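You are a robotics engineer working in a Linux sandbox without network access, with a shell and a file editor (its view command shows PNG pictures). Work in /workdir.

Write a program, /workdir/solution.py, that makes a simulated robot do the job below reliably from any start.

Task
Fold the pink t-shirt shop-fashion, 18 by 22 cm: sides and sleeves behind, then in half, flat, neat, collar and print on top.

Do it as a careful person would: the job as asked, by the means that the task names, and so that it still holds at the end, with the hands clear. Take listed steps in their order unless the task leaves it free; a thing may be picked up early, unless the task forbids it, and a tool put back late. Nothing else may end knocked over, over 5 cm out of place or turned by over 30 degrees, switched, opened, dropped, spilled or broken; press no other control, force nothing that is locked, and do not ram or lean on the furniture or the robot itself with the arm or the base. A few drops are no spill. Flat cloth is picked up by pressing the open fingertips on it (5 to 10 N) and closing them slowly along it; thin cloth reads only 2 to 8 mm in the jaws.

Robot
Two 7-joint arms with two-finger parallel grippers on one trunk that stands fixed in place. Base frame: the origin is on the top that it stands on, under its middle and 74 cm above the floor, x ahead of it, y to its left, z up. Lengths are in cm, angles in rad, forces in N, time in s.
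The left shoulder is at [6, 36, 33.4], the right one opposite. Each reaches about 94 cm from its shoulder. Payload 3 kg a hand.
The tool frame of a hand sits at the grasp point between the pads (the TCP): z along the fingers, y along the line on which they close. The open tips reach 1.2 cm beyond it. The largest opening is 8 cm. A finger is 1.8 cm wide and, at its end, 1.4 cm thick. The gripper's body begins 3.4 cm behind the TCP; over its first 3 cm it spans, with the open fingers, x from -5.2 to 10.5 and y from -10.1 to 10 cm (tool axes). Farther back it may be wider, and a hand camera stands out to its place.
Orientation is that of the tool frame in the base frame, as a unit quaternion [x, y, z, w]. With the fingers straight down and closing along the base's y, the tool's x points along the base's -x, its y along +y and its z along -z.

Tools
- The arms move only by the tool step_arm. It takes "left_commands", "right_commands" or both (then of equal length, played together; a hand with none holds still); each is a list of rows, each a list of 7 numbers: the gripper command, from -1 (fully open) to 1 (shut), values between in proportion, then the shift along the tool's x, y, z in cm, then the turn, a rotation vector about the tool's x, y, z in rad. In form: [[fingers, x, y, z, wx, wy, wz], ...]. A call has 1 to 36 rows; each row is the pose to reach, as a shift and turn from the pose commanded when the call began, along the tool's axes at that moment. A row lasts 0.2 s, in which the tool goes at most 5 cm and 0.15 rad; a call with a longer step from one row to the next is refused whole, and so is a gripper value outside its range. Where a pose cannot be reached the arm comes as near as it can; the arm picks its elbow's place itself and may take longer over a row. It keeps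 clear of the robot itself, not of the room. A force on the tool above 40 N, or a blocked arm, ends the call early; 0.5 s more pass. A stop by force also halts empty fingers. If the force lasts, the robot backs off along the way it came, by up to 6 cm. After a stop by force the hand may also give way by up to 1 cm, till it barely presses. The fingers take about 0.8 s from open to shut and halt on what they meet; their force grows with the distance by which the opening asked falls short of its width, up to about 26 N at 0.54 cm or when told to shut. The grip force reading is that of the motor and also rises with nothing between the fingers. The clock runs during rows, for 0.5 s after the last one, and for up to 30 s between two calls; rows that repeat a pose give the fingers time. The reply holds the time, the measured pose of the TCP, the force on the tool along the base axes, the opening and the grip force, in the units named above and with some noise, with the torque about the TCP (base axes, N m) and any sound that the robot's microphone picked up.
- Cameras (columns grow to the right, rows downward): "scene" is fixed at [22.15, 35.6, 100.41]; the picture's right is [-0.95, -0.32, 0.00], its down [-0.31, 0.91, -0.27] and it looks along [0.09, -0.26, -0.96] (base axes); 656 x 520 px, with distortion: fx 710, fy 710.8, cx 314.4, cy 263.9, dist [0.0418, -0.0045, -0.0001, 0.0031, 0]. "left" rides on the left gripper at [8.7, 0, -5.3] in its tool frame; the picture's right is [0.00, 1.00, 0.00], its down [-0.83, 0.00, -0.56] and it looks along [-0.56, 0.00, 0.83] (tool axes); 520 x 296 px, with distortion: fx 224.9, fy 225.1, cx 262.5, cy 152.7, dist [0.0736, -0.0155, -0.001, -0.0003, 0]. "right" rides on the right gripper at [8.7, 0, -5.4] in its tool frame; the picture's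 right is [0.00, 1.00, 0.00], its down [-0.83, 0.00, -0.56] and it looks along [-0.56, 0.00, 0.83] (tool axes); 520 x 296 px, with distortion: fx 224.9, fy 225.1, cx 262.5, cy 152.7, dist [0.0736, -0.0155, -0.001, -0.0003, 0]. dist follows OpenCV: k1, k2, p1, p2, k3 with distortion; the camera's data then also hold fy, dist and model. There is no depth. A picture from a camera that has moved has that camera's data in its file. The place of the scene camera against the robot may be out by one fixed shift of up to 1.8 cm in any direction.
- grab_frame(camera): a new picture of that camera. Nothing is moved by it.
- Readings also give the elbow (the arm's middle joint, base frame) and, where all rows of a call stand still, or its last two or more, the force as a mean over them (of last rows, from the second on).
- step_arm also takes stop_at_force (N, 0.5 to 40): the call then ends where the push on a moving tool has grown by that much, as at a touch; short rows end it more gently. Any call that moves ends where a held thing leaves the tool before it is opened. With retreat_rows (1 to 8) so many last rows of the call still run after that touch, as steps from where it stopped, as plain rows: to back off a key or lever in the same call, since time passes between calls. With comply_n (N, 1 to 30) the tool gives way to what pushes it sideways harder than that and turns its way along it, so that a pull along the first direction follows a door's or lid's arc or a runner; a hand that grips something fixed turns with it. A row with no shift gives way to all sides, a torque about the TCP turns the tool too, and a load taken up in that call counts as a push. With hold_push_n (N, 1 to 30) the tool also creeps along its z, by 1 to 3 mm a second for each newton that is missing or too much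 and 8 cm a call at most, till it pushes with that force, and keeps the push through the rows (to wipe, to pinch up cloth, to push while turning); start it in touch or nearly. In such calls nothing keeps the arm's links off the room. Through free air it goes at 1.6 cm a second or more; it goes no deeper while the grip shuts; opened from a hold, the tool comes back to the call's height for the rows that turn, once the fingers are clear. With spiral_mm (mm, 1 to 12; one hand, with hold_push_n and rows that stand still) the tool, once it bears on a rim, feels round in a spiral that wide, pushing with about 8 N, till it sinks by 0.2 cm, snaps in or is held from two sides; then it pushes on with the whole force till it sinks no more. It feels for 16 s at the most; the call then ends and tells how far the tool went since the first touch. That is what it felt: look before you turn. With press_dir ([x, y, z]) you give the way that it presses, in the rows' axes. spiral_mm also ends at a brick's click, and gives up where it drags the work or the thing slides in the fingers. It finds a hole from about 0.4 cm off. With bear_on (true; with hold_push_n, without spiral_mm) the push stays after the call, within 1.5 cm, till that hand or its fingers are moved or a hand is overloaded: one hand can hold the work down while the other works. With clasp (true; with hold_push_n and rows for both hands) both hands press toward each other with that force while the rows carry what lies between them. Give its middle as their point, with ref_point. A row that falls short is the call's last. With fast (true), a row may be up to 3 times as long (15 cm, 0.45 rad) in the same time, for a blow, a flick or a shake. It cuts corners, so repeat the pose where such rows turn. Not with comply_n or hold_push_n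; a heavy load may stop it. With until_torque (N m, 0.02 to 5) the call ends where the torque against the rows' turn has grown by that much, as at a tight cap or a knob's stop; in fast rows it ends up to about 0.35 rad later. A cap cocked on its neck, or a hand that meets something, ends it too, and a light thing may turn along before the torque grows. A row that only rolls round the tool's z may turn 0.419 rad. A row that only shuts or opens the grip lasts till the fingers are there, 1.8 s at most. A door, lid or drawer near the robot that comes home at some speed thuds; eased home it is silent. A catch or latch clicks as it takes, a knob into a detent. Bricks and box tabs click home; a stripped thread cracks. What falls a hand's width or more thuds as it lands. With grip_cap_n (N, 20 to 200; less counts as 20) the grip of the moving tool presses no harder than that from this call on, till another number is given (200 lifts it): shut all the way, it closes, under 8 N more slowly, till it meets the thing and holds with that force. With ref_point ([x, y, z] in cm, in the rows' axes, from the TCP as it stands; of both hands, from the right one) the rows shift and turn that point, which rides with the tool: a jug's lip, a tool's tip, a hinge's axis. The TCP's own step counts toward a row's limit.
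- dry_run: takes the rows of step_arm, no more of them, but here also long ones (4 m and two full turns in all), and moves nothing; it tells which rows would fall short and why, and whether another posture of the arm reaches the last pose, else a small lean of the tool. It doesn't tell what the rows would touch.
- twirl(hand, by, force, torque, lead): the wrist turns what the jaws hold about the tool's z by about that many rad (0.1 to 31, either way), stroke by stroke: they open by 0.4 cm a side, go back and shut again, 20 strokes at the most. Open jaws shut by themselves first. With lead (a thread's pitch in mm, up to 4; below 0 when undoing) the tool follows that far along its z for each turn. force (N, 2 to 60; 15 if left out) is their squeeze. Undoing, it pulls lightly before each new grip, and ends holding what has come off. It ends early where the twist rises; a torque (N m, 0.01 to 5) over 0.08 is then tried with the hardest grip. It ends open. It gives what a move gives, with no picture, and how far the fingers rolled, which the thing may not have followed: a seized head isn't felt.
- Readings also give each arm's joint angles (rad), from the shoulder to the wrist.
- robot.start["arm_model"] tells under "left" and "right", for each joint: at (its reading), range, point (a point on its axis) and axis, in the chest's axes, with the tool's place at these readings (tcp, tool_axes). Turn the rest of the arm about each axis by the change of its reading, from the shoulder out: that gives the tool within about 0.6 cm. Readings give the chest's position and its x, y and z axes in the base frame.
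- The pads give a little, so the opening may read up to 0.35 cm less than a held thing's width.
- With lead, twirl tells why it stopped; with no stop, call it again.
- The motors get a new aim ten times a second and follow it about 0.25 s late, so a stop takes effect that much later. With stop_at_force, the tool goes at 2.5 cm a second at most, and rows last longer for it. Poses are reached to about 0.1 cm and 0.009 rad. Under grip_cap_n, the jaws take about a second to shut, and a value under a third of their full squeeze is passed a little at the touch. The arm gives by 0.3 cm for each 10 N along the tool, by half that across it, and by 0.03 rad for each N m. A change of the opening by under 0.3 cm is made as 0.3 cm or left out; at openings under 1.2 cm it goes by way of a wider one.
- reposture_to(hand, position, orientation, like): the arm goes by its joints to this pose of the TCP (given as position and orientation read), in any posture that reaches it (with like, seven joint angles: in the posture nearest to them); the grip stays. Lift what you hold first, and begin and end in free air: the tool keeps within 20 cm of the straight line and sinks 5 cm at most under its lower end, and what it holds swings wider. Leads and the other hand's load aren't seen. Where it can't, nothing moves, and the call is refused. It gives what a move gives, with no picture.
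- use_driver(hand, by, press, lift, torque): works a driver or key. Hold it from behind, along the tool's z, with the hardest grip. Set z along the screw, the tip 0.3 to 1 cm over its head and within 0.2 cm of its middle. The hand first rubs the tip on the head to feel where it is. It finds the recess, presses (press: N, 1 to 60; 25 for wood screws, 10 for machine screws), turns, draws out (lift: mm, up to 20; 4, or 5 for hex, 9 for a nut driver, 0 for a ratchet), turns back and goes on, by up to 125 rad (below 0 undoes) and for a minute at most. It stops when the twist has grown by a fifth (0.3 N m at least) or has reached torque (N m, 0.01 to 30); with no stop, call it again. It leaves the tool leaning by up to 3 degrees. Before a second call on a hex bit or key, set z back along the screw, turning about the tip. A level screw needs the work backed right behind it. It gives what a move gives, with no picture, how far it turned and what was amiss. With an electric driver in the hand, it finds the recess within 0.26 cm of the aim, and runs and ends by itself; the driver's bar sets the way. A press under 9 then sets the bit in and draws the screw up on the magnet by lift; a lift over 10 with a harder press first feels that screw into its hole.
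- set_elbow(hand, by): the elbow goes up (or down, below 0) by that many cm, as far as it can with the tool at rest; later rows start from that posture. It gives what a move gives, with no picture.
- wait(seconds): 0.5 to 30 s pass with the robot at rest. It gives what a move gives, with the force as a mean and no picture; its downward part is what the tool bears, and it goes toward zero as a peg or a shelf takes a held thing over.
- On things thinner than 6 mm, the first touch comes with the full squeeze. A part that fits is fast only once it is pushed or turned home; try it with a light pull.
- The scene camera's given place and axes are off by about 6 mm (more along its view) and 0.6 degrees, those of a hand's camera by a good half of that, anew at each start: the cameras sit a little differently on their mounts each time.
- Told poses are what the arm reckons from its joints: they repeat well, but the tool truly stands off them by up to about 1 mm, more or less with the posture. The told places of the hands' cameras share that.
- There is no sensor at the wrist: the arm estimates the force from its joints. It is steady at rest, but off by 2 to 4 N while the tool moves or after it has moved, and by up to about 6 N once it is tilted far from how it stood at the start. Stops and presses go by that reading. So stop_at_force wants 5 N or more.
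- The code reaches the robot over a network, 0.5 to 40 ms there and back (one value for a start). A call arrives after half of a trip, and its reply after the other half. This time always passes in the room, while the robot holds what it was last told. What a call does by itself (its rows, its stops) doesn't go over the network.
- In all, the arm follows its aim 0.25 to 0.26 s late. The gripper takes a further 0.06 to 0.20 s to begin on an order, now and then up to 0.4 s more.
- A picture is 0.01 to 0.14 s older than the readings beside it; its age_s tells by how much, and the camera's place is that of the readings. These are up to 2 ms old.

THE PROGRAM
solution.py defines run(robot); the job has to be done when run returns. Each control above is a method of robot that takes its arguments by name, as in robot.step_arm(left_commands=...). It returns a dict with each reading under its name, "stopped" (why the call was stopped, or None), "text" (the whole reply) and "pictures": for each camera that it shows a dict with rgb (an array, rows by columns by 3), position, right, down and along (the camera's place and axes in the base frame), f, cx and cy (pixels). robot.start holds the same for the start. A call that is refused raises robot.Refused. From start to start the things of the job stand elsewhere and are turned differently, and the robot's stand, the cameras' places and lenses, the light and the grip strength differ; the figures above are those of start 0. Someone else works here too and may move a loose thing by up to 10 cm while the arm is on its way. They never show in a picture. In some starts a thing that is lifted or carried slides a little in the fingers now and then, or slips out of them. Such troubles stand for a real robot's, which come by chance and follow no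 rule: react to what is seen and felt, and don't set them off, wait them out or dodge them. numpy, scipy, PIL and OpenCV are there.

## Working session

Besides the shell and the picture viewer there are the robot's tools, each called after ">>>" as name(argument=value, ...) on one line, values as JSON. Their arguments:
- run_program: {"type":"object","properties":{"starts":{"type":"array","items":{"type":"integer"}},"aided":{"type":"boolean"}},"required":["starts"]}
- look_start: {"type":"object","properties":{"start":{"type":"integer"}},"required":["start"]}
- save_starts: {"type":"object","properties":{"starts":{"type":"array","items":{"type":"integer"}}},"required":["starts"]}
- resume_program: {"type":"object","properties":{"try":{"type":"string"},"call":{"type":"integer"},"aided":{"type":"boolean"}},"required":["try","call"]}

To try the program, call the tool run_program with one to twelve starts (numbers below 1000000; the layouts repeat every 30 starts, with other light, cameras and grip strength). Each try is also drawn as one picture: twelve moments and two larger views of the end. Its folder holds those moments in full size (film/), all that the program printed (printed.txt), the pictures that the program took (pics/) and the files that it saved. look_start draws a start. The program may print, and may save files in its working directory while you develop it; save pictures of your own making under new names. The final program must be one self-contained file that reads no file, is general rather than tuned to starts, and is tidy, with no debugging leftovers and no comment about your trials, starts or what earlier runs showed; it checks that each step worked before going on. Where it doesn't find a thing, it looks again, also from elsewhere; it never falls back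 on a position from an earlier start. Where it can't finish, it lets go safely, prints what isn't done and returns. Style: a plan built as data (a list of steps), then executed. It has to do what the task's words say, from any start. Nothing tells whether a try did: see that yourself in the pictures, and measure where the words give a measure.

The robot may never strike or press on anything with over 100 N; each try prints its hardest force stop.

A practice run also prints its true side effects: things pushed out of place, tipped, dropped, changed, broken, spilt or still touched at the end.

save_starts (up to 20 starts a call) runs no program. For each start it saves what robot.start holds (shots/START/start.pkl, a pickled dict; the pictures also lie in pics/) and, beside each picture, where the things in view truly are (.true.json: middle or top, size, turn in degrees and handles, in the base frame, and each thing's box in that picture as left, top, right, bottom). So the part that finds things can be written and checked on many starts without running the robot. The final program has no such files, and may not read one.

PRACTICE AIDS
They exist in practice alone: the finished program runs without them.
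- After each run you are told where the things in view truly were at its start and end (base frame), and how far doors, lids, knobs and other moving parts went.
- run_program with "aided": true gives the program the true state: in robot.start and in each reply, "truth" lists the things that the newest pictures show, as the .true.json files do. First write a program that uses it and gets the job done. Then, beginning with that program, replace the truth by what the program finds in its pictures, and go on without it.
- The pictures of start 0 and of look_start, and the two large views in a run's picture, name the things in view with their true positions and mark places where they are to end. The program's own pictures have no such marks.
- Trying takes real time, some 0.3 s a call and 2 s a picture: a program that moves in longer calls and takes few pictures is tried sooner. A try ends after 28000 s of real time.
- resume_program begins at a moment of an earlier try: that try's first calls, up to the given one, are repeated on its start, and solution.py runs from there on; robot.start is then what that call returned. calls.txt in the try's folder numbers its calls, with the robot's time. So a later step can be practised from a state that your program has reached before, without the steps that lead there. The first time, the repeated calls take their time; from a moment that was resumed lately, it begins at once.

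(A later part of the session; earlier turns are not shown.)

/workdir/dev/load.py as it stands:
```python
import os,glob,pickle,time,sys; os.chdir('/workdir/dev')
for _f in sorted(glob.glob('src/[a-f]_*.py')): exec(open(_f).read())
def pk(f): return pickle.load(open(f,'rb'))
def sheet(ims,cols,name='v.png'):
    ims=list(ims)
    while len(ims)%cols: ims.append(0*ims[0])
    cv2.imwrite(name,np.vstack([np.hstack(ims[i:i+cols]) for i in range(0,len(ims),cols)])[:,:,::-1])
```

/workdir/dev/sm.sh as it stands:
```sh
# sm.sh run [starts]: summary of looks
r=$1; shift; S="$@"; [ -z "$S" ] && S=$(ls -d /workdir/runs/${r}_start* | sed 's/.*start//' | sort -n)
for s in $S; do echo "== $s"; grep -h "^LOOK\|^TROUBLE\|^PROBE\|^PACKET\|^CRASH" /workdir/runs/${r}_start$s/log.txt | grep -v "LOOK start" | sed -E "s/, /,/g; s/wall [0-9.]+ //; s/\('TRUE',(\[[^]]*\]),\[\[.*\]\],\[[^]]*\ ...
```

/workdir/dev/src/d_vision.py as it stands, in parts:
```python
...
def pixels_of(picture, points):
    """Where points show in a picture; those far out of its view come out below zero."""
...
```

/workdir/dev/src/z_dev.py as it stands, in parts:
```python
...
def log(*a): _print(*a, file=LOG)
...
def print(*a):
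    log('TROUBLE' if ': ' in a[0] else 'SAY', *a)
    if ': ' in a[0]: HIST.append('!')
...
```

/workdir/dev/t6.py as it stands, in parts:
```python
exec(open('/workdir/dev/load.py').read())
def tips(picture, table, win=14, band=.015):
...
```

>>> run_program(starts=[0,1,2,13,14,15,16,17,18,19,21,23], aided=true)

```text
start 0: the program ran to its end; ended at 254 s after 129 calls; force stops 0; side effects: none; picture: runs/015_start0/film.png
truly, at the start (base frame, cm): pink t-shirt middle [28.0, 33.8, 2.2], its own corners (two of the hem, then the upper outer ends) [[31.8, 29.7, 0.3], [27.3, 34.0, 0.2], [32.9, 38.8, 0.1], [18.4, 26.1, 0.2]], the middle of its top edge [23.3, 37.1, 0.2], 22% lying open; gear clock leaflet middle [50.3, 76.5, 9.3], turned -90.0 degrees
truly, at the end (base frame, cm): pink t-shirt middle [27.6, 3.1, 1.3], its own corners (two of the hem, then the upper outer ends) [[23.8, -22.8, 2.1], [29.6, -9.0, 0.2], [26.7, 22.8, 4.8], [41.8, -2.2, 0.1]], the middle of its top edge [32.5, 17.9, 0.4], 44% lying open
spread spread CAP

start 1: the program ran to its end; ended at 181 s after 117 calls; force stops 0; side effects: none; picture: runs/015_start1/film.png
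truly, at the start (base frame, cm): pink t-shirt middle [29.2, 36.5, 2.2], its own corners (two of the hem, then the upper outer ends) [[33.5, 32.9, 0.3], [28.5, 36.6, 0.2], [33.5, 42.1, 0.1], [20.7, 27.7, 0.2]], the middle of its top edge [24.1, 39.2, 0.2], 22% lying open
truly, at the end (base frame, cm): pink t-shirt middle [36.7, 2.0, 1.5], its own corners (two of the hem, then the upper outer ends) [[28.3, -1.0, 2.5], [26.5, 4.4, 1.1], [37.9, 0.2, 1.4], [37.5, -7.5, 1.6]], the middle of its top edge [25.2, 1.7, 1.6], 25% lying open
spread lay side1 side2 half

start 2: the program ran to its end; ended at 183 s after 122 calls; force stops 0; side effects: none; picture: runs/015_start2/film.png
truly, at the start (base frame, cm): pink t-shirt middle [32.2, 25.9, 2.2], its own corners (two of the hem, then the upper outer ends) [[33.6, 20.5, 0.3], [31.7, 26.4, 0.2], [38.9, 27.9, 0.1], [20.1, 23.7, 0.2]], the middle of its top edge [29.7, 31.1, 0.2], 22% lying open
truly, at the end (base frame, cm): pink t-shirt middle [38.9, 0.0, 1.4], its own corners (two of the hem, then the upper outer ends) [[28.1, -2.6, 1.0], [27.6, 3.5, 1.2], [38.7, -2.7, 2.0], [41.1, -6.7, 0.9]], the middle of its top edge [29.0, 0.6, 0.7], 26% lying open
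spread lay side1 side2 half

start 13: the program ran to its end; ended at 166 s after 117 calls; force stops 0; side effects: none; picture: runs/015_start13/film.png
truly, at the start (base frame, cm): pink t-shirt middle [30.7, 32.6, 2.2], its own corners (two of the hem, then the upper outer ends) [[31.0, 27.0, 0.3], [30.3, 33.2, 0.2], [37.7, 33.4, 0.1], [18.4, 32.7, 0.2]], the middle of its top edge [29.1, 38.2, 0.2], 22% lying open; gear clock leaflet middle [60.3, 76.5, 9.3], turned -90.0 degrees
truly, at the end (base frame, cm): pink t-shirt middle [40.2, 1.7, 1.4], its own corners (two of the hem, then the upper outer ends) [[29.2, -2.5, 1.9], [28.1, 5.2, 1.7], [42.0, 2.3, 1.2], [44.7, -6.0, 1.2]], the middle of its top edge [30.3, 2.5, 1.2], 26% lying open
spread lay side1 side2 half

start 14: the program ran to its end; ended at 202 s after 132 calls; force stops 0; side effects: none; picture: runs/015_start14/film.png
truly, at the start (base frame, cm): pink t-shirt middle [25.0, 52.8, 2.2], its own corners (two of the hem, then the upper outer ends) [[25.1, 47.2, 0.3], [24.6, 53.4, 0.2], [32.0, 53.3, 0.1], [12.7, 53.3, 0.2]], the middle of its top edge [23.6, 58.4, 0.2], 22% lying open
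truly, at the end (base frame, cm): pink t-shirt middle [41.3, -1.4, 1.6], its own corners (two of the hem, then the upper outer ends) [[29.1, -4.1, 1.8], [30.0, 8.0, 1.0], [45.3, -4.5, 2.5], [45.9, -2.2, 1.0]], the middle of its top edge [31.2, 0.5, 0.6], 28% lying open
! spread spread lay side1 side2 half CAP

start 15: the program ran to its end; ended at 164 s after 117 calls; force stops 0; side effects: none; picture: runs/015_start15/film.png
truly, at the start (base frame, cm): pink t-shirt middle [29.0, 29.6, 2.2], its own corners (two of the hem, then the upper outer ends) [[33.2, 25.9, 0.3], [28.3, 29.7, 0.2], [33.3, 35.1, 0.1], [20.3, 20.9, 0.2]], the middle of its top edge [23.9, 32.3, 0.2], 22% lying open; gear clock leaflet middle [55.4, 71.5, 9.3], turned -90.0 degrees
truly, at the end (base frame, cm): pink t-shirt middle [39.1, 0.9, 1.4], its own corners (two of the hem, then the upper outer ends) [[28.4, -2.5, 1.6], [28.1, 4.1, 1.3], [35.1, 1.2, 0.5], [43.9, -8.2, 1.9]], the middle of its top edge [28.6, -0.5, 1.2], 25% lying open
spread lay side1 side2 half

start 16: the program ran to its end; ended at 162 s after 117 calls; force stops 0; side effects: none; picture: runs/015_start16/film.png
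truly, at the start (base frame, cm): pink t-shirt middle [28.9, 32.4, 2.2], its own corners (two of the hem, then the upper outer ends) [[31.9, 27.8, 0.3], [28.2, 32.8, 0.2], [34.6, 36.5, 0.1], [18.1, 26.4, 0.2]], the middle of its top edge [24.8, 36.5, 0.2], 22% lying open; gear clock leaflet middle [60.3, 76.5, 9.3], turned -90.0 degrees
truly, at the end (base frame, cm): pink t-shirt middle [40.1, 1.3, 1.3], its own corners (two of the hem, then the upper outer ends) [[30.2, -2.3, 1.0], [29.1, 4.6, 1.8], [39.9, -2.5, 2.2], [42.2, -7.7, 1.8]], the middle of its top edge [29.4, 0.8, 1.5], 25% lying open
spread lay side1 side2 half

start 17: the program ran to its end; ended at 178 s after 115 calls; force stops 0; side effects: none; picture: runs/015_start17/film.png
truly, at the start (base frame, cm): pink t-shirt middle [29.1, 28.6, 2.2], its own corners (two of the hem, then the upper outer ends) [[33.1, 24.8, 0.3], [28.4, 28.8, 0.2], [33.6, 34.0, 0.1], [20.1, 20.3, 0.2]], the middle of its top edge [24.1, 31.6, 0.2], 22% lying open; gear clock leaflet middle [55.4, 71.5, 9.3], turned -90.0 degrees
truly, at the end (base frame, cm): pink t-shirt middle [38.0, 1.7, 1.4], its own corners (two of the hem, then the upper outer ends) [[28.1, -1.2, 1.5], [27.9, 2.8, 1.0], [34.8, -0.5, 0.7], [38.2, -0.3, 0.5]], the middle of its top edge [27.9, -0.2, 1.3], 25% lying open
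spread lay side1 side2 half

start 18: the program ran to its end; ended at 159 s after 83 calls; force stops 0; side effects: none; picture: runs/015_start18/film.png
truly, at the start (base frame, cm): pink t-shirt middle [29.6, 32.8, 2.2], its own corners (two of the hem, then the upper outer ends) [[33.6, 28.9, 0.3], [28.9, 32.9, 0.2], [34.1, 38.1, 0.1], [20.5, 24.4, 0.2]], the middle of its top edge [24.6, 35.7, 0.2], 22% lying open; gear clock leaflet middle [60.3, 76.5, 9.3], turned -90.0 degrees
truly, at the end (base frame, cm): pink t-shirt middle [30.2, -0.5, 1.4], its own corners (two of the hem, then the upper outer ends) [[32.3, 18.6, 0.2], [27.5, 22.2, 1.1], [40.3, -8.1, 1.7], [40.6, -13.1, 0.6]], the middle of its top edge [27.8, -21.0, 0.9], 35% lying open
spread CAP

start 19: the program ran to its end; ended at 168 s after 113 calls; force stops 0; side effects: none; picture: runs/015_start19/film.png
truly, at the start (base frame, cm): pink t-shirt middle [34.2, 28.3, 2.2], its own corners (two of the hem, then the upper outer ends) [[37.0, 23.5, 0.3], [33.6, 28.6, 0.2], [40.0, 32.2, 0.1], [23.2, 22.7, 0.2]], the middle of its top edge [30.2, 32.5, 0.2], 22% lying open
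truly, at the end (base frame, cm): pink t-shirt middle [39.5, 0.9, 1.5], its own corners (two of the hem, then the upper outer ends) [[29.5, -2.4, 1.7], [28.2, 4.4, 1.3], [39.2, -2.1, 1.8], [41.2, -0.4, 0.5]], the middle of its top edge [28.6, 0.9, 1.4], 25% lying open
spread lay side1 side2 half

start 21: the program ran to its end; ended at 162 s after 116 calls; force stops 0; side effects: none; picture: runs/015_start21/film.png
truly, at the start (base frame, cm): pink t-shirt middle [38.0, 40.4, 2.2], its own corners (two of the hem, then the upper outer ends) [[41.0, 35.7, 0.3], [37.4, 40.8, 0.2], [43.7, 44.5, 0.1], [27.2, 34.5, 0.2]], the middle of its top edge [33.9, 44.5, 0.2], 22% lying open
truly, at the end (base frame, cm): pink t-shirt middle [39.8, 1.2, 1.2], its own corners (two of the hem, then the upper outer ends) [[29.4, -4.2, 1.0], [29.4, 4.3, 1.5], [38.7, -2.0, 0.9], [37.8, 4.9, 0.9]], the middle of its top edge [29.3, 1.2, 0.8], 28% lying open
spread lay side1 side2 half

start 23: the program ran to its end; ended at 233 s after 128 calls; force stops 0; side effects: none; picture: runs/015_start23/film.png
truly, at the start (base frame, cm): pink t-shirt middle [31.9, 46.4, 2.2], its own corners (two of the hem, then the upper outer ends) [[34.8, 41.7, 0.3], [31.3, 46.7, 0.2], [37.6, 50.4, 0.1], [21.0, 40.7, 0.2]], the middle of its top edge [27.9, 50.5, 0.2], 22% lying open
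truly, at the end (base frame, cm): pink t-shirt middle [50.8, -7.6, 1.0], its own corners (two of the hem, then the upper outer ends) [[30.3, -25.2, 0.3], [57.9, -18.1, 3.5], [58.4, 16.5, 0.8], [60.0, -21.1, 0.2]], the middle of its top edge [63.3, -2.6, 0.2], 52% lying open
! spread spread spread lay CAP
```

```bash
cd /workdir/dev; cp -r src src_015; sh sm.sh 015 | cut -c1-90; python spr.py 015 | grep -A2 "^0 \|^18 \|^23 \|^14 " | cut -c1-700; cat > ends.py <<'EOF'
import cv2,glob,sys,numpy as np
ims=[]; cols=int(sys.argv[2]); sc=float(sys.argv[3])
for d in sorted(glob.glob(f'/workdir/runs/{sys.argv[1]}_start*'),key=lambda d:int(d.split('start')[-1])):
    for f in sorted(glob.glob(d+'/end_*.png')):
        im=cv2.imread(f)[35:215,150:385]; im=np.clip(im*(175/np.percentile(im[...,2],80)),0,255).astype(np.uint8); im=cv2.resize(im,None,fx=sc,fy=sc,interpolation=cv2.INTER_CUBIC); cv2.putText(im,d.split('start')[-1]+':'+f[-6:-4],(5,22),0,.7,(0,0,255),2); ims.append(im)
while len(ims)%cols: ims.append(0*ims[0])
cv2.imwrite('/workdir/dev/v.png',np.vstack([np.hstack(ims[i:i+cols]) for i in range(0,len(ims),cols)]))
EOF
python ends.py 015 5 1.6
```

```text
== 0
spread A679 [25.0,48.2] p0.0 [1.77,7.89,5.05,3.4]  0.46,4.7)
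spread A638 [22.4,49.3] p0.0 [1.84,8.23,6.04,3.58]  0.44,5.4)
PROBE 62.25 [ 54.99 -32.03   5.94]
== 1
spread A973 [30.0,51.8] p0.0 [0.32,5.84,3.52,3.52]  0.67,3.2)
lay A1416 [43.0,48.5] p0.0 [0.44,1.06,2.53,4.93]  0.95,2.2)
side1 A1073 [33.7,44.5] p0.0 [1.86,4.18,0.95,2.76]  0.72,3.8)
side2 A737 [18.0,44.5] p0.0 [1.78,8.08,4.54,0.74]  0.5,3.8)
half A383 [19.0,22.2] p26.1 [4.64,10.9,8.58,7.19]  0.25,4.2)
PACKET [18.8,21.6] 0.909 28.6
PROBE 66.75 [ 60.01 -32.07   5.92]
== 2
spread A1082 [32.6,51.5] p0.0 [0.35,5.11,3.22,3.59]  0.73,3.2)
lay A1464 [43.4,49.8] p0.0 [0.43,0.58,2.7,5.19]  0.98,2.0)
side1 A1093 [33.6,44.0] p0.0 [1.95,3.99,0.59,2.78]  0.73,2.8)
side2 A743 [18.2,44.0] p0.0 [1.91,8.09,4.5,0.53]  0.5,2.9)
half A381 [18.5,22.1] p25.7 [4.47,10.85,8.51,7.18]  0.26,4.2)
PACKET [18.2,21.6] 0.935 25.3
PROBE 72.5 [ 64.97 -31.85   6.1 ]
== 13
spread A1052 [32.9,52.5] p0.0 [0.48,5.47,3.37,3.45]  0.7,2.6)
lay A1420 [42.9,43.8] p0.0 [0.62,1.04,2.72,5.16]  0.93,3.0)
side1 A1071 [31.4,44.3] p0.0 [1.89,4.3,0.82,2.84]  0.71,3.3)
side2 A736 [19.1,44.0] p0.0 [1.86,8.12,4.51,0.64]  0.5,3.3)
half A388 [19.8,21.8] p30.9 [4.54,10.84,8.53,7.16]  0.26,4.5)
PACKET [19.8,21.4] 0.898 26.0
== 14
 ! stopped in row 4 (right hand): the arm was blocked; the commanded pose is now the measu
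spread A248 [15.0,21.6] p0.0 [6.06,13.17,10.57,8.58]  0.16,9.7)
spread A986 [29.1,54.2] p0.0 [0.58,5.86,3.26,3.42]  0.66,3.8)
lay A1450 [43.0,47.2] p0.0 [0.45,0.83,2.88,5.29]  0.95,2.6)
side1 A1114 [33.2,43.2] p0.0 [1.73,3.76,0.59,3.07]  0.73,3.6)
side2 A774 [19.2,43.5] p0.0 [1.77,7.71,4.17,0.52]  0.51,3.6)
half A424 [20.2,22.0] p27.1 [4.31,10.3,8.08,6.94]  0.28,4.5)
PACKET [20.5,21.5] 0.942 25.6
== 15
spread A1060 [32.1,52.8] p0.0 [0.44,5.24,3.14,3.42]  0.71,4.3)
lay A1405 [42.5,43.4] p0.0 [0.74,1.22,2.65,5.13]  0.91,4.0)
side1 A1086 [30.6,44.6] p0.0 [1.86,4.36,0.88,2.98]  0.71,3.2)
side2 A727 [17.8,43.8] p0.0 [1.83,8.26,4.68,0.73]  0.49,3.9)
half A377 [19.0,22.2] p30.1 [4.6,10.88,8.57,7.23]  0.25,4.4)
PACKET [19.0,21.7] 0.89 29.2
== 16
spread A945 [29.5,51.7] p0.0 [0.46,6.04,3.44,3.5]  0.64,3.2)
lay A1417 [42.5,49.0] p0.0 [0.48,0.95,2.7,4.97]  0.95,2.4)
side1 A1080 [33.9,43.8] p0.0 [1.77,3.99,0.79,2.82]  0.73,2.8)
side2 A741 [18.5,43.5] p0.0 [1.78,7.94,4.37,0.63]  0.5,3.1)
half A374 [18.8,21.0] p29.1 [4.75,10.98,8.73,7.45]  0.25,4.1)
PACKET [18.8,20.7] 0.938 29.6
== 17
spread A956 [29.8,50.8] p0.0 [0.37,5.88,3.46,3.5]  0.66,3.3)
lay A1361 [42.1,45.4] p0.0 [0.48,1.21,2.52,4.92]  0.92,2.5)
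side1 A1035 [31.2,42.5] p0.0 [1.77,4.47,1.09,2.77]  0.71,2.7)
side2 A740 [18.6,42.8] p0.0 [1.73,7.89,4.33,0.71]  0.51,3.4)
half A374 [18.9,21.8] p28.5 [4.56,10.92,8.68,7.28]  0.25,4.5)
PACKET [18.7,21.3] 0.901 28.6
== 18
spread A500 [16.6,44.2] p0.0 [1.65,10.19,6.85,3.31]  0.35,4.4)
== 19
spread A1034 [32.5,50.9] p0.0 [0.41,5.28,3.08,3.44]  0.71,3.2)
lay A1428 [43.0,48.0] p0.0 [0.47,0.78,2.58,5.07]  0.96,2.1)
side1 A1084 [32.9,44.4] p0.0 [1.83,4.08,0.73,2.88]  0.73,2.9)
side2 A758 [18.5,44.3] p0.0 [1.84,7.87,4.29,0.54]  0.51,3.9)
half A388 [19.2,21.2] p27.7 [4.44,10.73,8.5,7.16]  0.25,4.7)
PACKET [19.2,21.0] 0.924 29.9
== 21
spread A1043 [31.0,51.5] p0.0 [0.3,5.32,3.15,3.54]  0.71,3.2)
lay A1395 [43.0,44.8] p0.0 [0.42,1.04,2.54,5.0]  0.93,2.4)
side1 A1059 [30.2,43.9] p0.0 [1.86,4.47,1.0,2.81]  0.71,2.8)
side2 A806 [19.8,43.9] p0.0 [1.86,7.37,3.8,0.58]  0.55,2.8)
half A406 [20.0,21.2] p25.8 [4.43,10.52,8.32,7.12]  0.28,3.8)
PACKET [19.8,20.8] 0.951 23.8
== 23
 ! stopped in row 2 (right hand): the arm was blocked; the commanded pose is now the measu
spread A313 [20.2,21.0] p2.2 [4.61,12.12,9.67,7.38]  0.21,7.7)
spread A874 [26.9,51.0] p28.2 [0.7,6.57,3.94,3.46]  0.57,3.9)
spread A714 [21.3,52.3] p0.0 [1.12,7.96,5.32,3.23]  0.48,4.3)
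lay A753 [25.2,51.4] p0.0 [1.16,7.36,4.89,3.14]  0.52,4.3)
0 
    [hold hemA@15 low slvA z28 pick slvA e8.0 z22] o0.33 [hold slvB@18 low hemB z40 pick hemA e13.5 z32] o0.20 [hold hemB@11 low slvB z37 pick slvB e8.8 z31] o0.29 => spread area 679 print 0.0 y1.77 
    [hold hemA@13 low slvA z29 pick slvA e9.7 z28] o0.55 [hold slvA@1 low hemA z34 pick hemA e4.0 z33] o0.31 [hold slvA@1 low hemA z34 pick hemA e2.8 z33] o0.33 [hold slvA@1 low hemA z34 pick hemA e3.0 z33] o0.33 [hold hemA@0 low slvA z33 pick slvA e8.6 z31] o0.53 [hold hemA@0 low slvA z32 pick slvA e6.3 z30] o0.55 [hold hemA@0 low slvA z31 pick slvA e6.8 z30] o0.53 [hold hemA@0 low slvA z31 pick slvA e5.7 z30] o0.53 [hold hemA@0 low slvA z31 pick slvA e7.1 z30] o0.33 => spread area 638 print 0.0 y1.84
--
14 
    TROUBLE spread the shirt out: stopped in row 4 (ri => spread area 248 print 0.0 y6.06 
    [hold slvA@9 low hemA z23 pick hemA e1.5 z23] o0.29 [hold hemA@2 low slvA z27 pick slvA e0.5 z28] o0.26 => spread area 986 print 0.0 y0.58
--
18 
    [hold hemA@15 low slvA z30 pick slvB e7.2 z25] o0.42 [hold slvA@17 low hemA z34 pick hemA e3.2 z33] o0.50 [hold slvA@17 low hemA z34 pick hemA e2.9 z32] o0.42 [hold slvA@17 low hemA z34 pick hemA e2.4 z32] o0.35 [hold hemA@2 low slvA z38 none] [hold hemA@2 low slvA z38 pick slvA e8.4 z33] o0.32 [hold hemA@2 low slvA z38 pick slvA e8.9 z33] o0.27 [hold slvB@17 low hemB z34 pick hemB e0.8 z34] o0.34 [hold slvB@17 low hemB z34 pick hemB e1.1 z34] o0.26 => spread area 500 print 0.0 y1.65
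19 
--
23 
    TROUBLE spread the shirt out: stopped in row 2 (ri => spread area 313 print 2.2 y4.61 
    [hold hemB@9 low slvB z35 pick hemA e6.5 z35] o0.21 [hold slvB@2 low hemB z28 pick hemB e1.1 z28] o0.00 [hold slvB@2 low hemB z28 pick hemB e0.7 z28] o0.34 [hold slvB@2 low hemB z25 pick hemB e0.9 z25] o0.23 => spread area 874 print 28.2 y0.7 
```

View /workdir/dev/v.png

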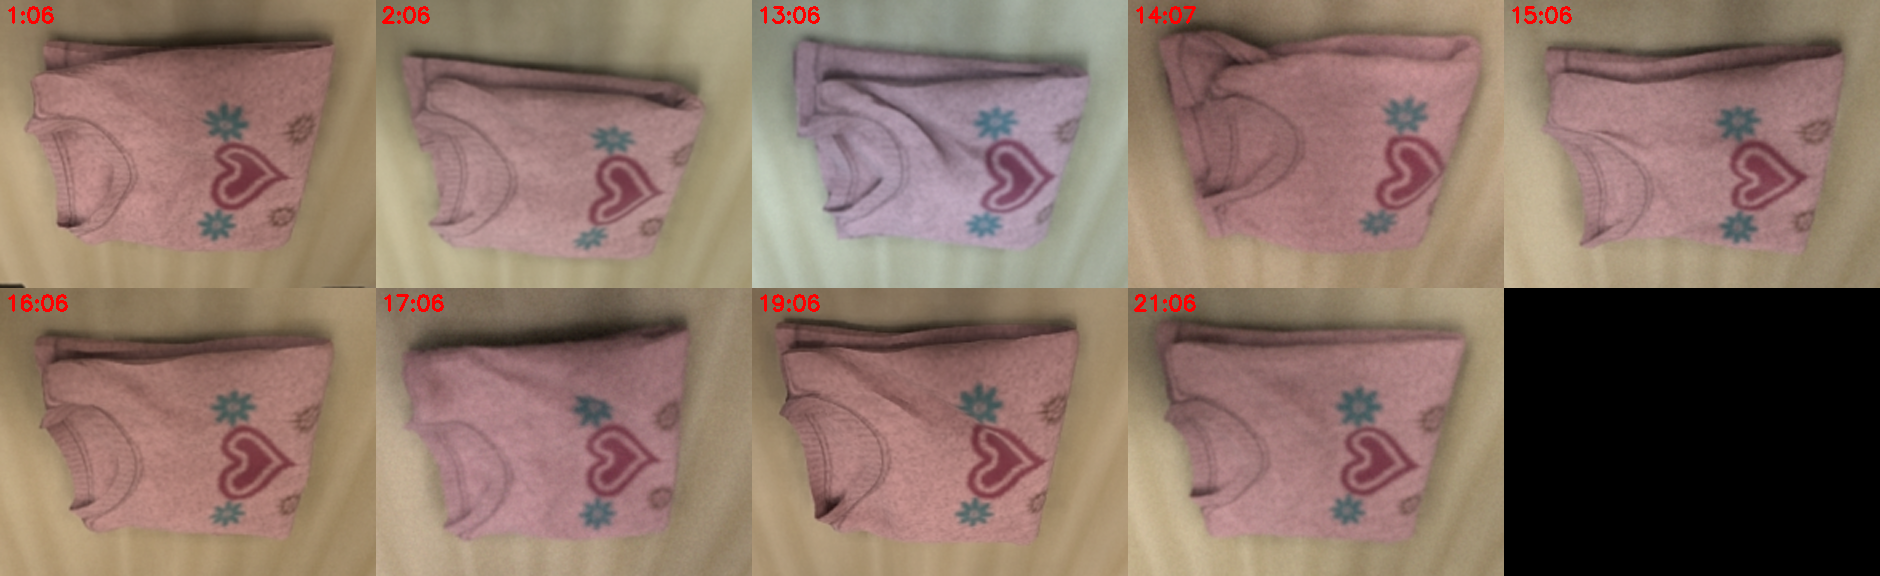

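```bash
cd /workdir/dev; for s in 14 23; do grep -B7 -m1 "^TROUBLE" ../runs/015_start$s/log.txt | sed -E 's/ real=[0-9]+//; s/, /,/g; s/; the commanded.*now the/ /' | cut -c1-300; done; python - <<'EOF'
import cv2,glob,numpy as np
ims=[]
for s in (14,23):
    fs=sorted(glob.glob(f'../runs/015_start{s}/film/*'))[:3]
    ims+= [cv2.imread(f) for f in fs]; print(fs, ims[-1].shape)
cv2.imwrite('v.png',np.vstack([np.hstack(ims[:3]),np.hstack(ims[3:])]))
EOF
```

```text
[press] t=14.4   | l [28.4,49.1,2.9,30.8,-29.5,0.1] F[1.8,-1.8,4.8] o3.84 g0.0 q[-0.4,0.2,-0.1,2.8,0.0,0.6,-0.0] | r [40.0,-32.0,34.0,90.0,40.2,0.0] F[1.4,0.3,0.8] o8.0 g0.1 q[0.8,-1.0,-0.9,2.7,-0.0,1.1,-1.5]
[press] t=16.0   | l [28.3,49.1,2.8,30.9,-29.5,0.2] F[2.0,-0.3,6.5] o3.84 g0.5 q[-0.4,0.2,-0.1,2.8,0.0,0.6,-0.0] | r [40.0,-32.0,34.0,90.0,40.2,0.0] F[1.4,0.2,0.8] o8.0 g0.2 q[0.8,-1.0,-0.9,2.7,-0.0,1.1,-1.5]
[press] t=17.5   | l [28.3,49.1,2.7,30.9,-29.5,0.2] F[1.9,-1.0,7.5] o3.84 g0.3 q[-0.4,0.2,-0.1,2.8,0.0,0.6,-0.0] | r [40.0,-32.0,34.0,90.0,40.2,0.0] F[1.4,0.2,0.7] o8.0 g0.1 q[0.8,-1.0,-0.9,2.7,-0.0,1.1,-1.5]
[pinch] t=19.2   | l [29.4,47.5,2.6,31.0,-29.7,0.2] F[-1.1,1.3,7.8] o0.74 g29.8 q[-0.4,0.2,-0.1,2.8,0.1,0.6,-0.0] | r [40.0,-32.0,34.0,90.0,40.2,0.0] F[1.4,0.3,0.8] o8.0 g0.0 q[0.8,-1.0,-0.9,2.7,-0.0,1.1,-1.5]
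[lift_heap] t=25.0   | l [40.0,0.4,67.1,-60.0,45.2,-0.2] F[0.1,-2.5,-1.7] o0.67 g27.6 q[0.5,-0.5,0.2,2.0,0.4,0.9,-0.5] | r [40.0,-32.0,34.0,90.0,40.2,0.0] F[0.5,-0.4,0.0] o8.0 g0.0 q[0.8,-1.0,-0.9,2.7,-0.0,1.1,-1.5]
[lowest_corner] t=27.9   | l [40.0,0.4,67.1,-60.0,45.2,-0.2] F[-0.1,-2.0,-1.5] o0.67 g27.9 q[0.5,-0.5,0.2,2.0,0.4,0.9,-0.5] | r [46.0,-19.4,38.2,90.0,55.7,0.3] F[1.0,-1.8,-0.3] o8.0 g0.0 q[1.2,-0.9,-1.0,2.6,0.3,0.8,-1.5]
[lowest_corner] t=30.4 stopped in row 4 (right hand): the arm was blocked  measured  | l [40.0,0.4,67.1,-60.0,45.2,-0.2] F[0.9,-2.8,-1.0] o0.67 g26.9 q[0.5,-0.5,0.2,2.0,0.4,0.9,-0.5] | r [38.5,-19.1,33.1,90.0,55.6,-0.1] F[-0.7,-0.9,-0.9] o8.0 g0.0 q[1.0,-1.0,-0.9,2.9,0.3,0.7,-1.5]
TROUBLE spread the shirt out: stopped in row 4 (right hand): the arm was blocked  measured one
[pinch] t=14.0   | l [34.0,42.0,3.3,12.1,-30.1,-0.1] F[-4.6,-1.4,1.4] o3.78 g0.0 q[-0.7,0.3,0.4,2.7,-0.2,0.7,0.1] | r [40.1,-31.9,33.9,90.2,40.1,-0.2] F[0.3,0.5,-0.4] o8.0 g0.1 q[0.8,-1.0,-0.9,2.7,-0.1,1.1,-1.4]
[press] t=15.6   | l [33.8,41.9,2.7,11.9,-29.8,0.2] F[-1.6,-1.6,8.9] o3.78 g0.0 q[-0.7,0.3,0.4,2.7,-0.2,0.7,0.2] | r [40.1,-31.9,33.9,90.2,40.1,-0.2] F[0.5,0.7,-0.3] o8.0 g0.0 q[0.8,-1.0,-0.9,2.7,-0.1,1.1,-1.4]
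[press] t=17.1   | l [33.8,41.9,2.6,11.9,-29.8,0.3] F[-1.8,-1.1,9.5] o3.78 g0.0 q[-0.7,0.3,0.4,2.7,-0.2,0.7,0.2] | r [40.1,-31.9,33.9,90.2,40.1,-0.2] F[0.4,0.6,-0.4] o8.0 g0.1 q[0.8,-1.0,-0.9,2.7,-0.1,1.1,-1.4]
[pinch] t=19.3   | l [34.2,40.2,2.6,12.0,-29.9,0.1] F[-5.0,3.3,9.5] o0.42 g15.4 q[-0.6,0.3,0.4,2.7,-0.2,0.7,0.2] | r [40.1,-31.9,33.9,90.2,40.1,-0.2] F[0.5,0.7,-0.3] o8.0 g0.1 q[0.8,-1.0,-0.9,2.7,-0.1,1.1,-1.4]
[lift_heap] t=24.7   | l [39.8,0.2,66.9,-59.8,45.3,0.1] F[-0.3,1.3,-1.1] o0.4 g13.8 q[0.1,-0.6,0.4,2.0,0.7,1.0,-0.6] | r [40.1,-32.0,33.9,90.2,40.1,-0.2] F[0.3,0.0,-0.6] o8.0 g0.1 q[0.8,-1.0,-0.9,2.7,-0.1,1.1,-1.4]
[lowest_corner] t=27.6   | l [39.9,0.2,66.9,-59.8,45.3,0.1] F[-0.3,1.1,-1.4] o0.4 g14.3 q[0.1,-0.6,0.4,2.0,0.7,1.0,-0.6] | r [45.9,-19.5,38.3,90.0,56.1,0.1] F[0.0,0.5,1.2] o8.0 g0.0 q[1.3,-0.9,-1.0,2.6,0.2,0.8,-1.4]
[lowest_corner] t=29.7 stopped in row 2 (right hand): the arm was blocked  measured  | l [39.9,0.3,66.9,-59.8,45.3,0.1] F[-0.7,0.4,-0.5] o0.4 g14.4 q[0.1,-0.6,0.4,2.0,0.7,1.0,-0.6] | r [44.1,-19.4,37.0,90.4,56.0,-0.0] F[0.8,-0.5,-0.7] o8.0 g0.0 q[1.2,-0.9,-1.0,2.7,0.3,0.7,-1.5]
TROUBLE spread the shirt out: stopped in row 2 (right hand): the arm was blocked  measured one
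['../runs/015_start14/film/00_0s.png', '../runs/015_start14/film/01_14s.png', '../runs/015_start14/film/02_39s.png'] (400, 640, 3)
['../runs/015_start23/film/00_0s.png', '../runs/015_start23/film/01_16s.png', '../runs/015_start23/film/02_34s.png'] (400, 640, 3)
```

View /workdir/dev/v.png

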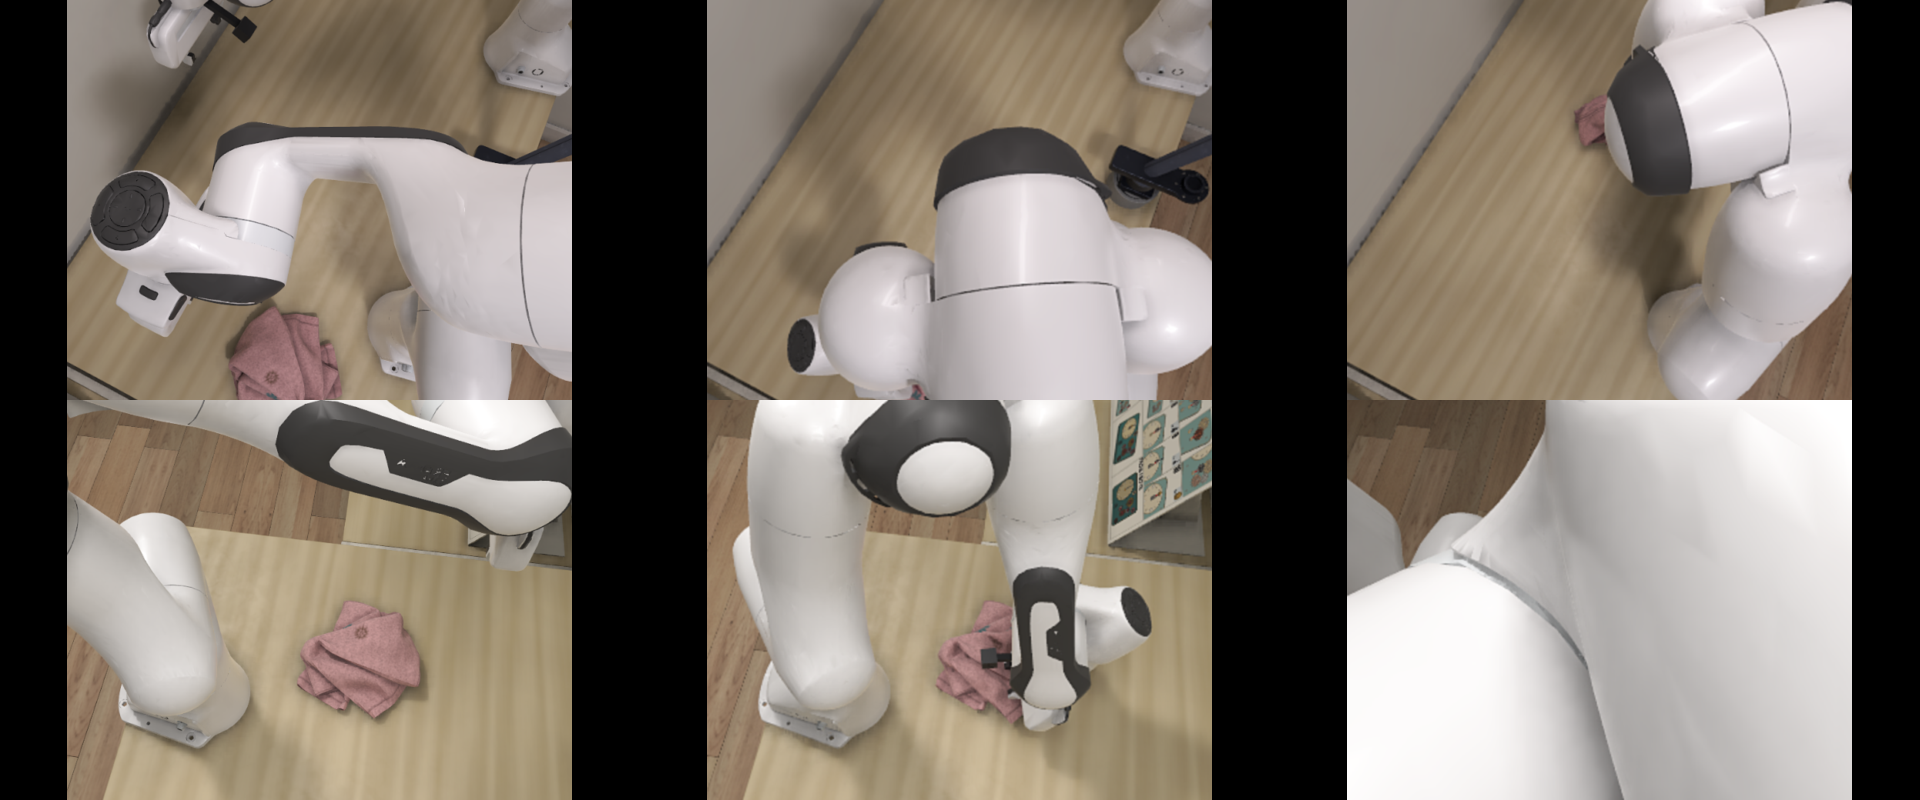

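```bash
cd /workdir/dev; cat kin.py; for s in 0 1 2 13 14 15 16 17 18 19 21 23; do echo -n "$s "; grep -m2 "^\[lowest" ../runs/015_start$s/log.txt | sed -E 's/.* q(\[[^]]*\])$/\1/' | tr '\n' ' '; python - <<EOF
import pickle; s=pickle.load(open('/workdir/shots/$s/start.pkl','rb')); print(s['right_joint angles'][:3], s['right_elbow'])
EOF
done
```

```text
import numpy as np,pickle
from scipy.spatial.transform import Rotation as Rot
from scipy.optimize import least_squares
exec(open('/workdir/dev/lib0.py').read())
M=pickle.load(open('/workdir/shots/0/start.pkl','rb'))['arm_model']
def rod(a,t):
    K=np.array([[0,-a[2],a[1]],[a[2],0,-a[0]],[-a[1],a[0],0]]); return np.eye(3)+np.sin(t)*K+(1-np.cos(t))*K@K
def fk(h,q):
    m=M[h]; R=np.eye(3); t=np.array([0,0,33.4]); pts=[]; ax=[]
    for i in range(7):
        p=np.array(m['point'][i]); a=np.array(m['axis'][i]); a/=np.linalg.norm(a)
        pts.append(R@p+t); ax.append(R@a)
        Ri=rod(a,q[i]-m['at'][i]); t=t+R@(p-Ri@p); R=R@Ri
    return R@np.array(m['tcp'])+t,R@np.array(m['tool_axes']).T,np.array(pts),np.array(ax)
def ik(h,p,R,q0=None,w3=0.3):
    lo,hi=np.array(M[h]['range']).T
    s=-1 if h=='left' else 1
    sh=np.array([6,-36*s]); az=np.arctan2(p[1]-sh[1],p[0]-6)
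    q=np.array([s*az,0,0,2.2,0,1.0,0]) if q0 is None else np.array(q0)
    def f(q):
        P,Q,_,_=fk(h,q)
        return np.r_[P-p,30*Rot.from_matrix(Q@R.T).as_rotvec(),w3*q[2]*.3]
    r=least_squares(f,np.clip(q,lo+.03,hi-.03),bounds=(lo+.02,hi-.02),max_nfev=60)
    return r.x,np.linalg.norm(r.fun[:6])
def show(h,p,R,q0=None):
    q,e=ik(h,np.array(p,float),R,q0); _,_,pts,_=fk(h,q)
    print(h,np.round(p,1),'err %.2f'%e,q.round(2),'elb',pts[3].round(0),'wr',pts[5].round(0)); return q
0 [1.3, -0.9, -1.0, 2.6, 0.3, 0.8, -1.4] [0.8, -0.9, -0.7, 3.0, 0.6, 0.7, -1.7] [0.616, 0.279, 0.075] [19.19, -25.9, 61.48]
1 [1.2, -0.9, -1.0, 2.6, 0.2, 0.8, -1.4] [0.8, -1.0, -0.7, 3.0, 0.5, 0.7, -1.7] [0.67, 0.398, 0.087] [21.1, -23.09, 59.27]
2 [1.3, -0.9, -1.0, 2.6, 0.2, 0.8, -1.4] [0.8, -0.9, -0.7, 3.0, 0.6, 0.7, -1.7] [0.672, 0.379, 0.098] [20.61, -23.3, 59.69]
13 [1.2, -0.9, -1.0, 2.6, 0.3, 0.8, -1.5] [0.8, -1.0, -0.7, 3.0, 0.5, 0.7, -1.7] [0.581, 0.255, 0.082] [18.9, -26.69, 61.92]
14 [1.2, -0.9, -1.0, 2.6, 0.3, 0.8, -1.5] [1.0, -1.0, -0.9, 2.9, 0.3, 0.7, -1.5] [0.641, 0.567, 0.068] [24.81, -21.2, 55.62]
15 [1.2, -0.9, -1.0, 2.6, 0.3, 0.8, -1.5] [0.7, -0.9, -0.6, 3.0, 0.7, 0.8, -1.8] [0.62, 0.333, 0.098] [20.31, -24.79, 60.62]
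16 [1.2, -0.9, -1.0, 2.6, 0.3, 0.8, -1.4] [0.8, -0.9, -0.7, 3.0, 0.6, 0.8, -1.7] [0.592, 0.251, 0.106] [18.59, -26.4, 62.0]
17 [1.2, -0.9, -1.0, 2.6, 0.3, 0.8, -1.4] [0.7, -0.9, -0.7, 3.0, 0.6, 0.8, -1.8] [0.674, 0.581, 0.037] [24.79, -20.73, 55.31]
18 [1.2, -0.9, -1.0, 2.6, 0.3, 0.8, -1.5] [0.8, -1.0, -0.8, 3.0, 0.5, 0.7, -1.7] [0.609, 0.496, 0.086] [23.89, -22.68, 57.29]
19 [1.3, -0.9, -1.1, 2.6, 0.2, 0.8, -1.4] [0.7, -0.9, -0.7, 3.0, 0.6, 0.8, -1.8] [0.688, 0.316, 0.087] [19.21, -24.2, 60.91]
21 [1.2, -0.9, -1.1, 2.6, 0.2, 0.8, -1.4] [0.8, -1.0, -0.7, 3.0, 0.6, 0.7, -1.7] [0.627, 0.298, 0.075] [19.49, -25.4, 61.19]
23 [1.3, -0.9, -1.0, 2.6, 0.2, 0.8, -1.4] [1.2, -0.9, -1.0, 2.7, 0.3, 0.7, -1.5] [0.651, 0.339, 0.07] [20.2, -24.49, 60.5]
```

```bash
cd /workdir/dev; cat > t7.py <<'EOF'
exec(open('/workdir/dev/load.py').read()); import kin
for q in ([0.8,-1.0,-0.9,2.7,-0.0,1.1,-1.5],[1.2,-0.9,-1.0,2.6,0.3,0.8,-1.5],[1.0,-1.0,-0.9,2.9,0.3,0.7,-1.5],[1.2,-0.9,-1.0,2.7,0.3,0.7,-1.5],[0.8,-1.0,-0.7,3.0,0.5,0.7,-1.7]):
    p,R,pts,_=kin.fk('right',q); print(p.round(0),'elbow',pts[3].round(0),'p4',pts[4].round(0),'wr',pts[5].round(0),pts[6].round(0))
# right wall from top views
ims=[]
G=np.stack(np.meshgrid(80-np.arange(200)/2,20-np.arange(260)/2,indexing='ij'),-1)
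for s in (14,23,0,1,2,13,15,16,17,18,19,21):
    acc=None
    for f in sorted(glob.glob(f'../runs/015_start{s}/snap_*_lowest_corner.pkl')):
        x=pk(f)
        if 'left' in x: p=x['left']; break
    uv=pixels_of(p,np.dstack([G,0*G[...,0]])).astype(np.float32); im=cv2.remap(p['rgb'],uv[...,0],uv[...,1],cv2.INTER_LINEAR)
    for y in range(-100,20,10): cv2.circle(im,(int((20-y)*2),80),1+(y%50==0),(0,0,255),-1)
    cv2.putText(im,str(s),(5,20),0,.6,(255,0,0),2); ims.append(im)
sheet(ims,6)
EOF
python t7.py
```

```text
[ 40. -31.  36.] elbow [ -6. -58.  55.] p4 [ 31. -46.  50.] wr [ 31. -46.  50.] [ 40. -38.  43.]
[ 46. -20.  40.] elbow [  5. -59.  57.] p4 [ 37. -38.  50.] wr [ 37. -38.  50.] [ 46. -28.  45.]
[ 38. -20.  33.] elbow [ -1. -60.  55.] p4 [ 29. -37.  45.] wr [ 29. -37.  45.] [ 38. -28.  39.]
[ 44. -19.  36.] elbow [  5. -59.  57.] p4 [ 35. -36.  47.] wr [ 35. -36.  47.] [ 44. -27.  42.]
[ 35. -20.  33.] elbow [ -6. -56.  56.] p4 [ 25. -36.  45.] wr [ 25. -36.  45.] [ 35. -28.  38.]
```

View /workdir/dev/v.png

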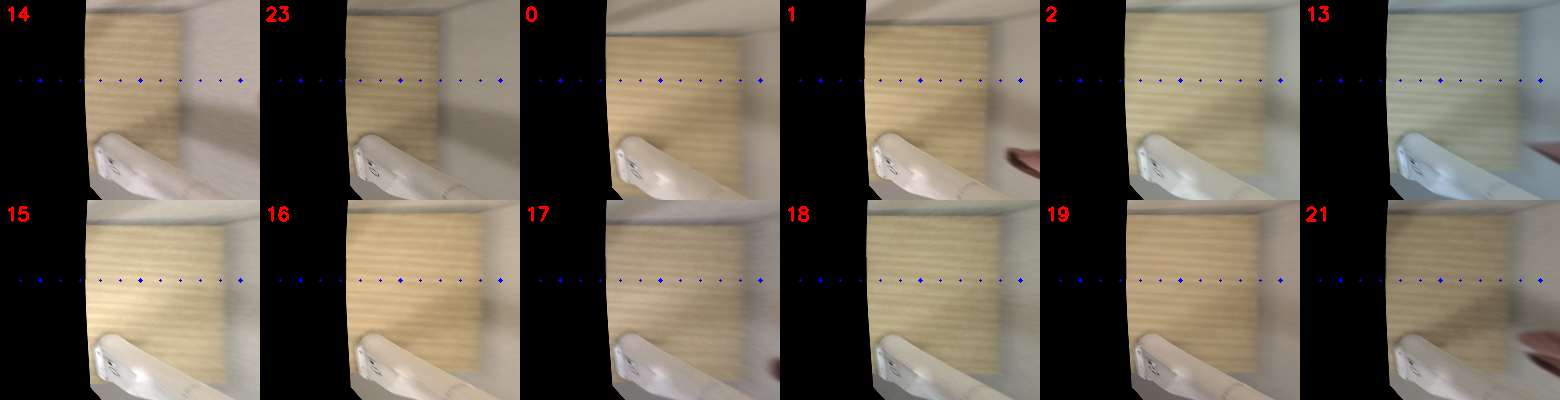

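```bash
cd /workdir/dev; cat > elb.py <<'EOF'
import sys,re,glob,numpy as np,kin,collections
run=sys.argv[1]; D=collections.defaultdict(list)
for d in sorted(glob.glob(f'../runs/{run}_start*')):
    prev=None;k=0
    for l in open(d+'/log.txt'):
        if not l.startswith('['): continue
        name=l[1:l.index(']')]; k=k+1 if name==prev else 0; prev=name
        for h,p,q in re.findall(r'\| ([lr]) (\[.*?\]) F.*? q(\[.*?\])',l):
            H={'l':'left','r':'right'}[h]; q=eval(q); pts=kin.fk(H,q)[2]; s=1 if h=='l' else -1
            D[name,min(k,1),h].append((s*pts[3][1],s*pts[5][1],pts[3][0],q[2],q[3],p))
for k,v in D.items():
    m=max(v); 
    if m[0]>float(sys.argv[2]): print(k,len(v),'elbow |y| med %.0f max %.0f wristy %.0f x %.0f q3 %.1f q4 %.1f'%(np.median([x[0] for x in v]),*m[:5]),m[5])
EOF
python elb.py 015 44
```

```text
('lift_heap', 0, 'r') 32 elbow |y| med 58 max 58 wristy 46 x -6 q3 -0.9 q4 2.7 [40.1, -32.0, 33.9, 90.2, 40.1, -0.2]
('approach', 0, 'r') 53 elbow |y| med 31 max 58 wristy 46 x -6 q3 -0.9 q4 2.7 [40.1, -31.9, 33.9, 90.2, 40.1, -0.2]
('pinch', 0, 'l') 106 elbow |y| med 34 max 44 wristy 45 x 21 q3 0.4 q4 2.7 [34.0, 42.0, 3.3, 12.1, -30.1, -0.1]
('pinch', 0, 'r') 106 elbow |y| med 29 max 58 wristy 46 x -6 q3 -0.9 q4 2.7 [40.1, -31.9, 33.9, 90.2, 40.1, -0.2]
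('press', 0, 'l') 53 elbow |y| med 34 max 44 wristy 45 x 21 q3 0.4 q4 2.7 [33.8, 41.9, 2.7, 11.9, -29.8, 0.2]
('press', 0, 'r') 53 elbow |y| med 29 max 58 wristy 46 x -6 q3 -0.9 q4 2.7 [40.1, -31.9, 33.9, 90.2, 40.1, -0.2]
('press', 1, 'l') 42 elbow |y| med 37 max 44 wristy 45 x 21 q3 0.4 q4 2.7 [33.8, 41.9, 2.6, 11.9, -29.8, 0.3]
('press', 1, 'r') 42 elbow |y| med 40 max 58 wristy 46 x -6 q3 -0.9 q4 2.7 [40.1, -31.9, 33.9, 90.2, 40.1, -0.2]
('lowest_corner', 0, 'l') 48 elbow |y| med 39 max 54 wristy 35 x 4 q3 -0.9 q4 2.6 [46.0, 19.8, 38.2, -90.0, 55.9, -0.3]
('lowest_corner', 0, 'r') 48 elbow |y| med 47 max 60 wristy 37 x 7 q3 -1.1 q4 2.6 [45.9, -19.6, 38.3, 89.9, 55.8, 0.2]
('lowest_corner', 1, 'l') 48 elbow |y| med 40 max 57 wristy 38 x -6 q3 -0.8 q4 3.0 [34.2, 19.7, 30.2, -89.8, 56.0, 0.3]
('lowest_corner', 1, 'r') 48 elbow |y| med 51 max 60 wristy 37 x -1 q3 -0.9 q4 2.9 [38.5, -19.1, 33.1, 90.0, 55.6, -0.1]
('catch_lowest_corner', 0, 'l') 46 elbow |y| med 35 max 61 wristy 23 x 27 q3 -1.4 q4 2.8 [36.1, 2.3, 29.8, -90.2, 87.8, -0.1]
('catch_lowest_corner', 0, 'r') 46 elbow |y| med 41 max 62 wristy 25 x 20 q3 -1.3 q4 2.8 [39.7, -6.0, 34.6, 90.1, 87.8, 0.2]
('hand_over', 0, 'l') 18 elbow |y| med 38 max 45 wristy 25 x -1 q3 -0.2 q4 2.0 [40.0, 13.1, 60.1, -79.8, 19.9, -0.1]
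('hand_over', 0, 'r') 18 elbow |y| med 52 max 54 wristy 32 x -4 q3 -0.4 q4 2.5 [40.1, -13.1, 54.0, 79.8, 55.2, 0.3]
('hand_over', 1, 'l') 18 elbow |y| med 39 max 56 wristy 40 x 1 q3 -0.9 q4 2.6 [46.0, 23.9, 40.0, -90.0, 54.7, 0.0]
('hand_over', 1, 'r') 18 elbow |y| med 38 max 56 wristy 40 x 1 q3 -0.9 q4 2.6 [46.0, -23.8, 40.0, 90.1, 55.0, 0.0]
('release', 0, 'r') 53 elbow |y| med 32 max 45 wristy 15 x 10 q3 -0.6 q4 2.8 [26.4, -5.9, 22.5, 88.2, -0.0, 0.2]
('catch_lowest_corner', 1, 'r') 24 elbow |y| med 39 max 65 wristy 32 x 9 q3 -1.2 q4 3.0 [35.5, -12.1, 34.5, 90.1, 88.2, -0.1]
('after', 0, 'l') 3 elbow |y| med 39 max 45 wristy 25 x -5 q3 -0.1 q4 2.5 [38.0, 22.1, 39.9, 0.0, 0.0, 0.1]
('after', 1, 'l') 6 elbow |y| med 39 max 45 wristy 25 x -5 q3 -0.1 q4 2.5 [38.0, 22.1, 39.9, -0.0, -0.1, 0.1]
('portrait', 0, 'r') 9 elbow |y| med 42 max 50 wristy 38 x -5 q3 -0.5 q4 2.5 [40.0, -34.1, 40.0, 0.2, 0.1, 0.2]
('portrait', 1, 'l') 9 elbow |y| med 39 max 45 wristy 25 x -5 q3 -0.1 q4 2.5 [38.0, 22.1, 40.0, 0.3, -0.1, 0.0]
('portrait', 1, 'r') 9 elbow |y| med 42 max 50 wristy 38 x -5 q3 -0.5 q4 2.5 [40.1, -34.0, 40.0, 0.1, 0.1, 0.1]
```

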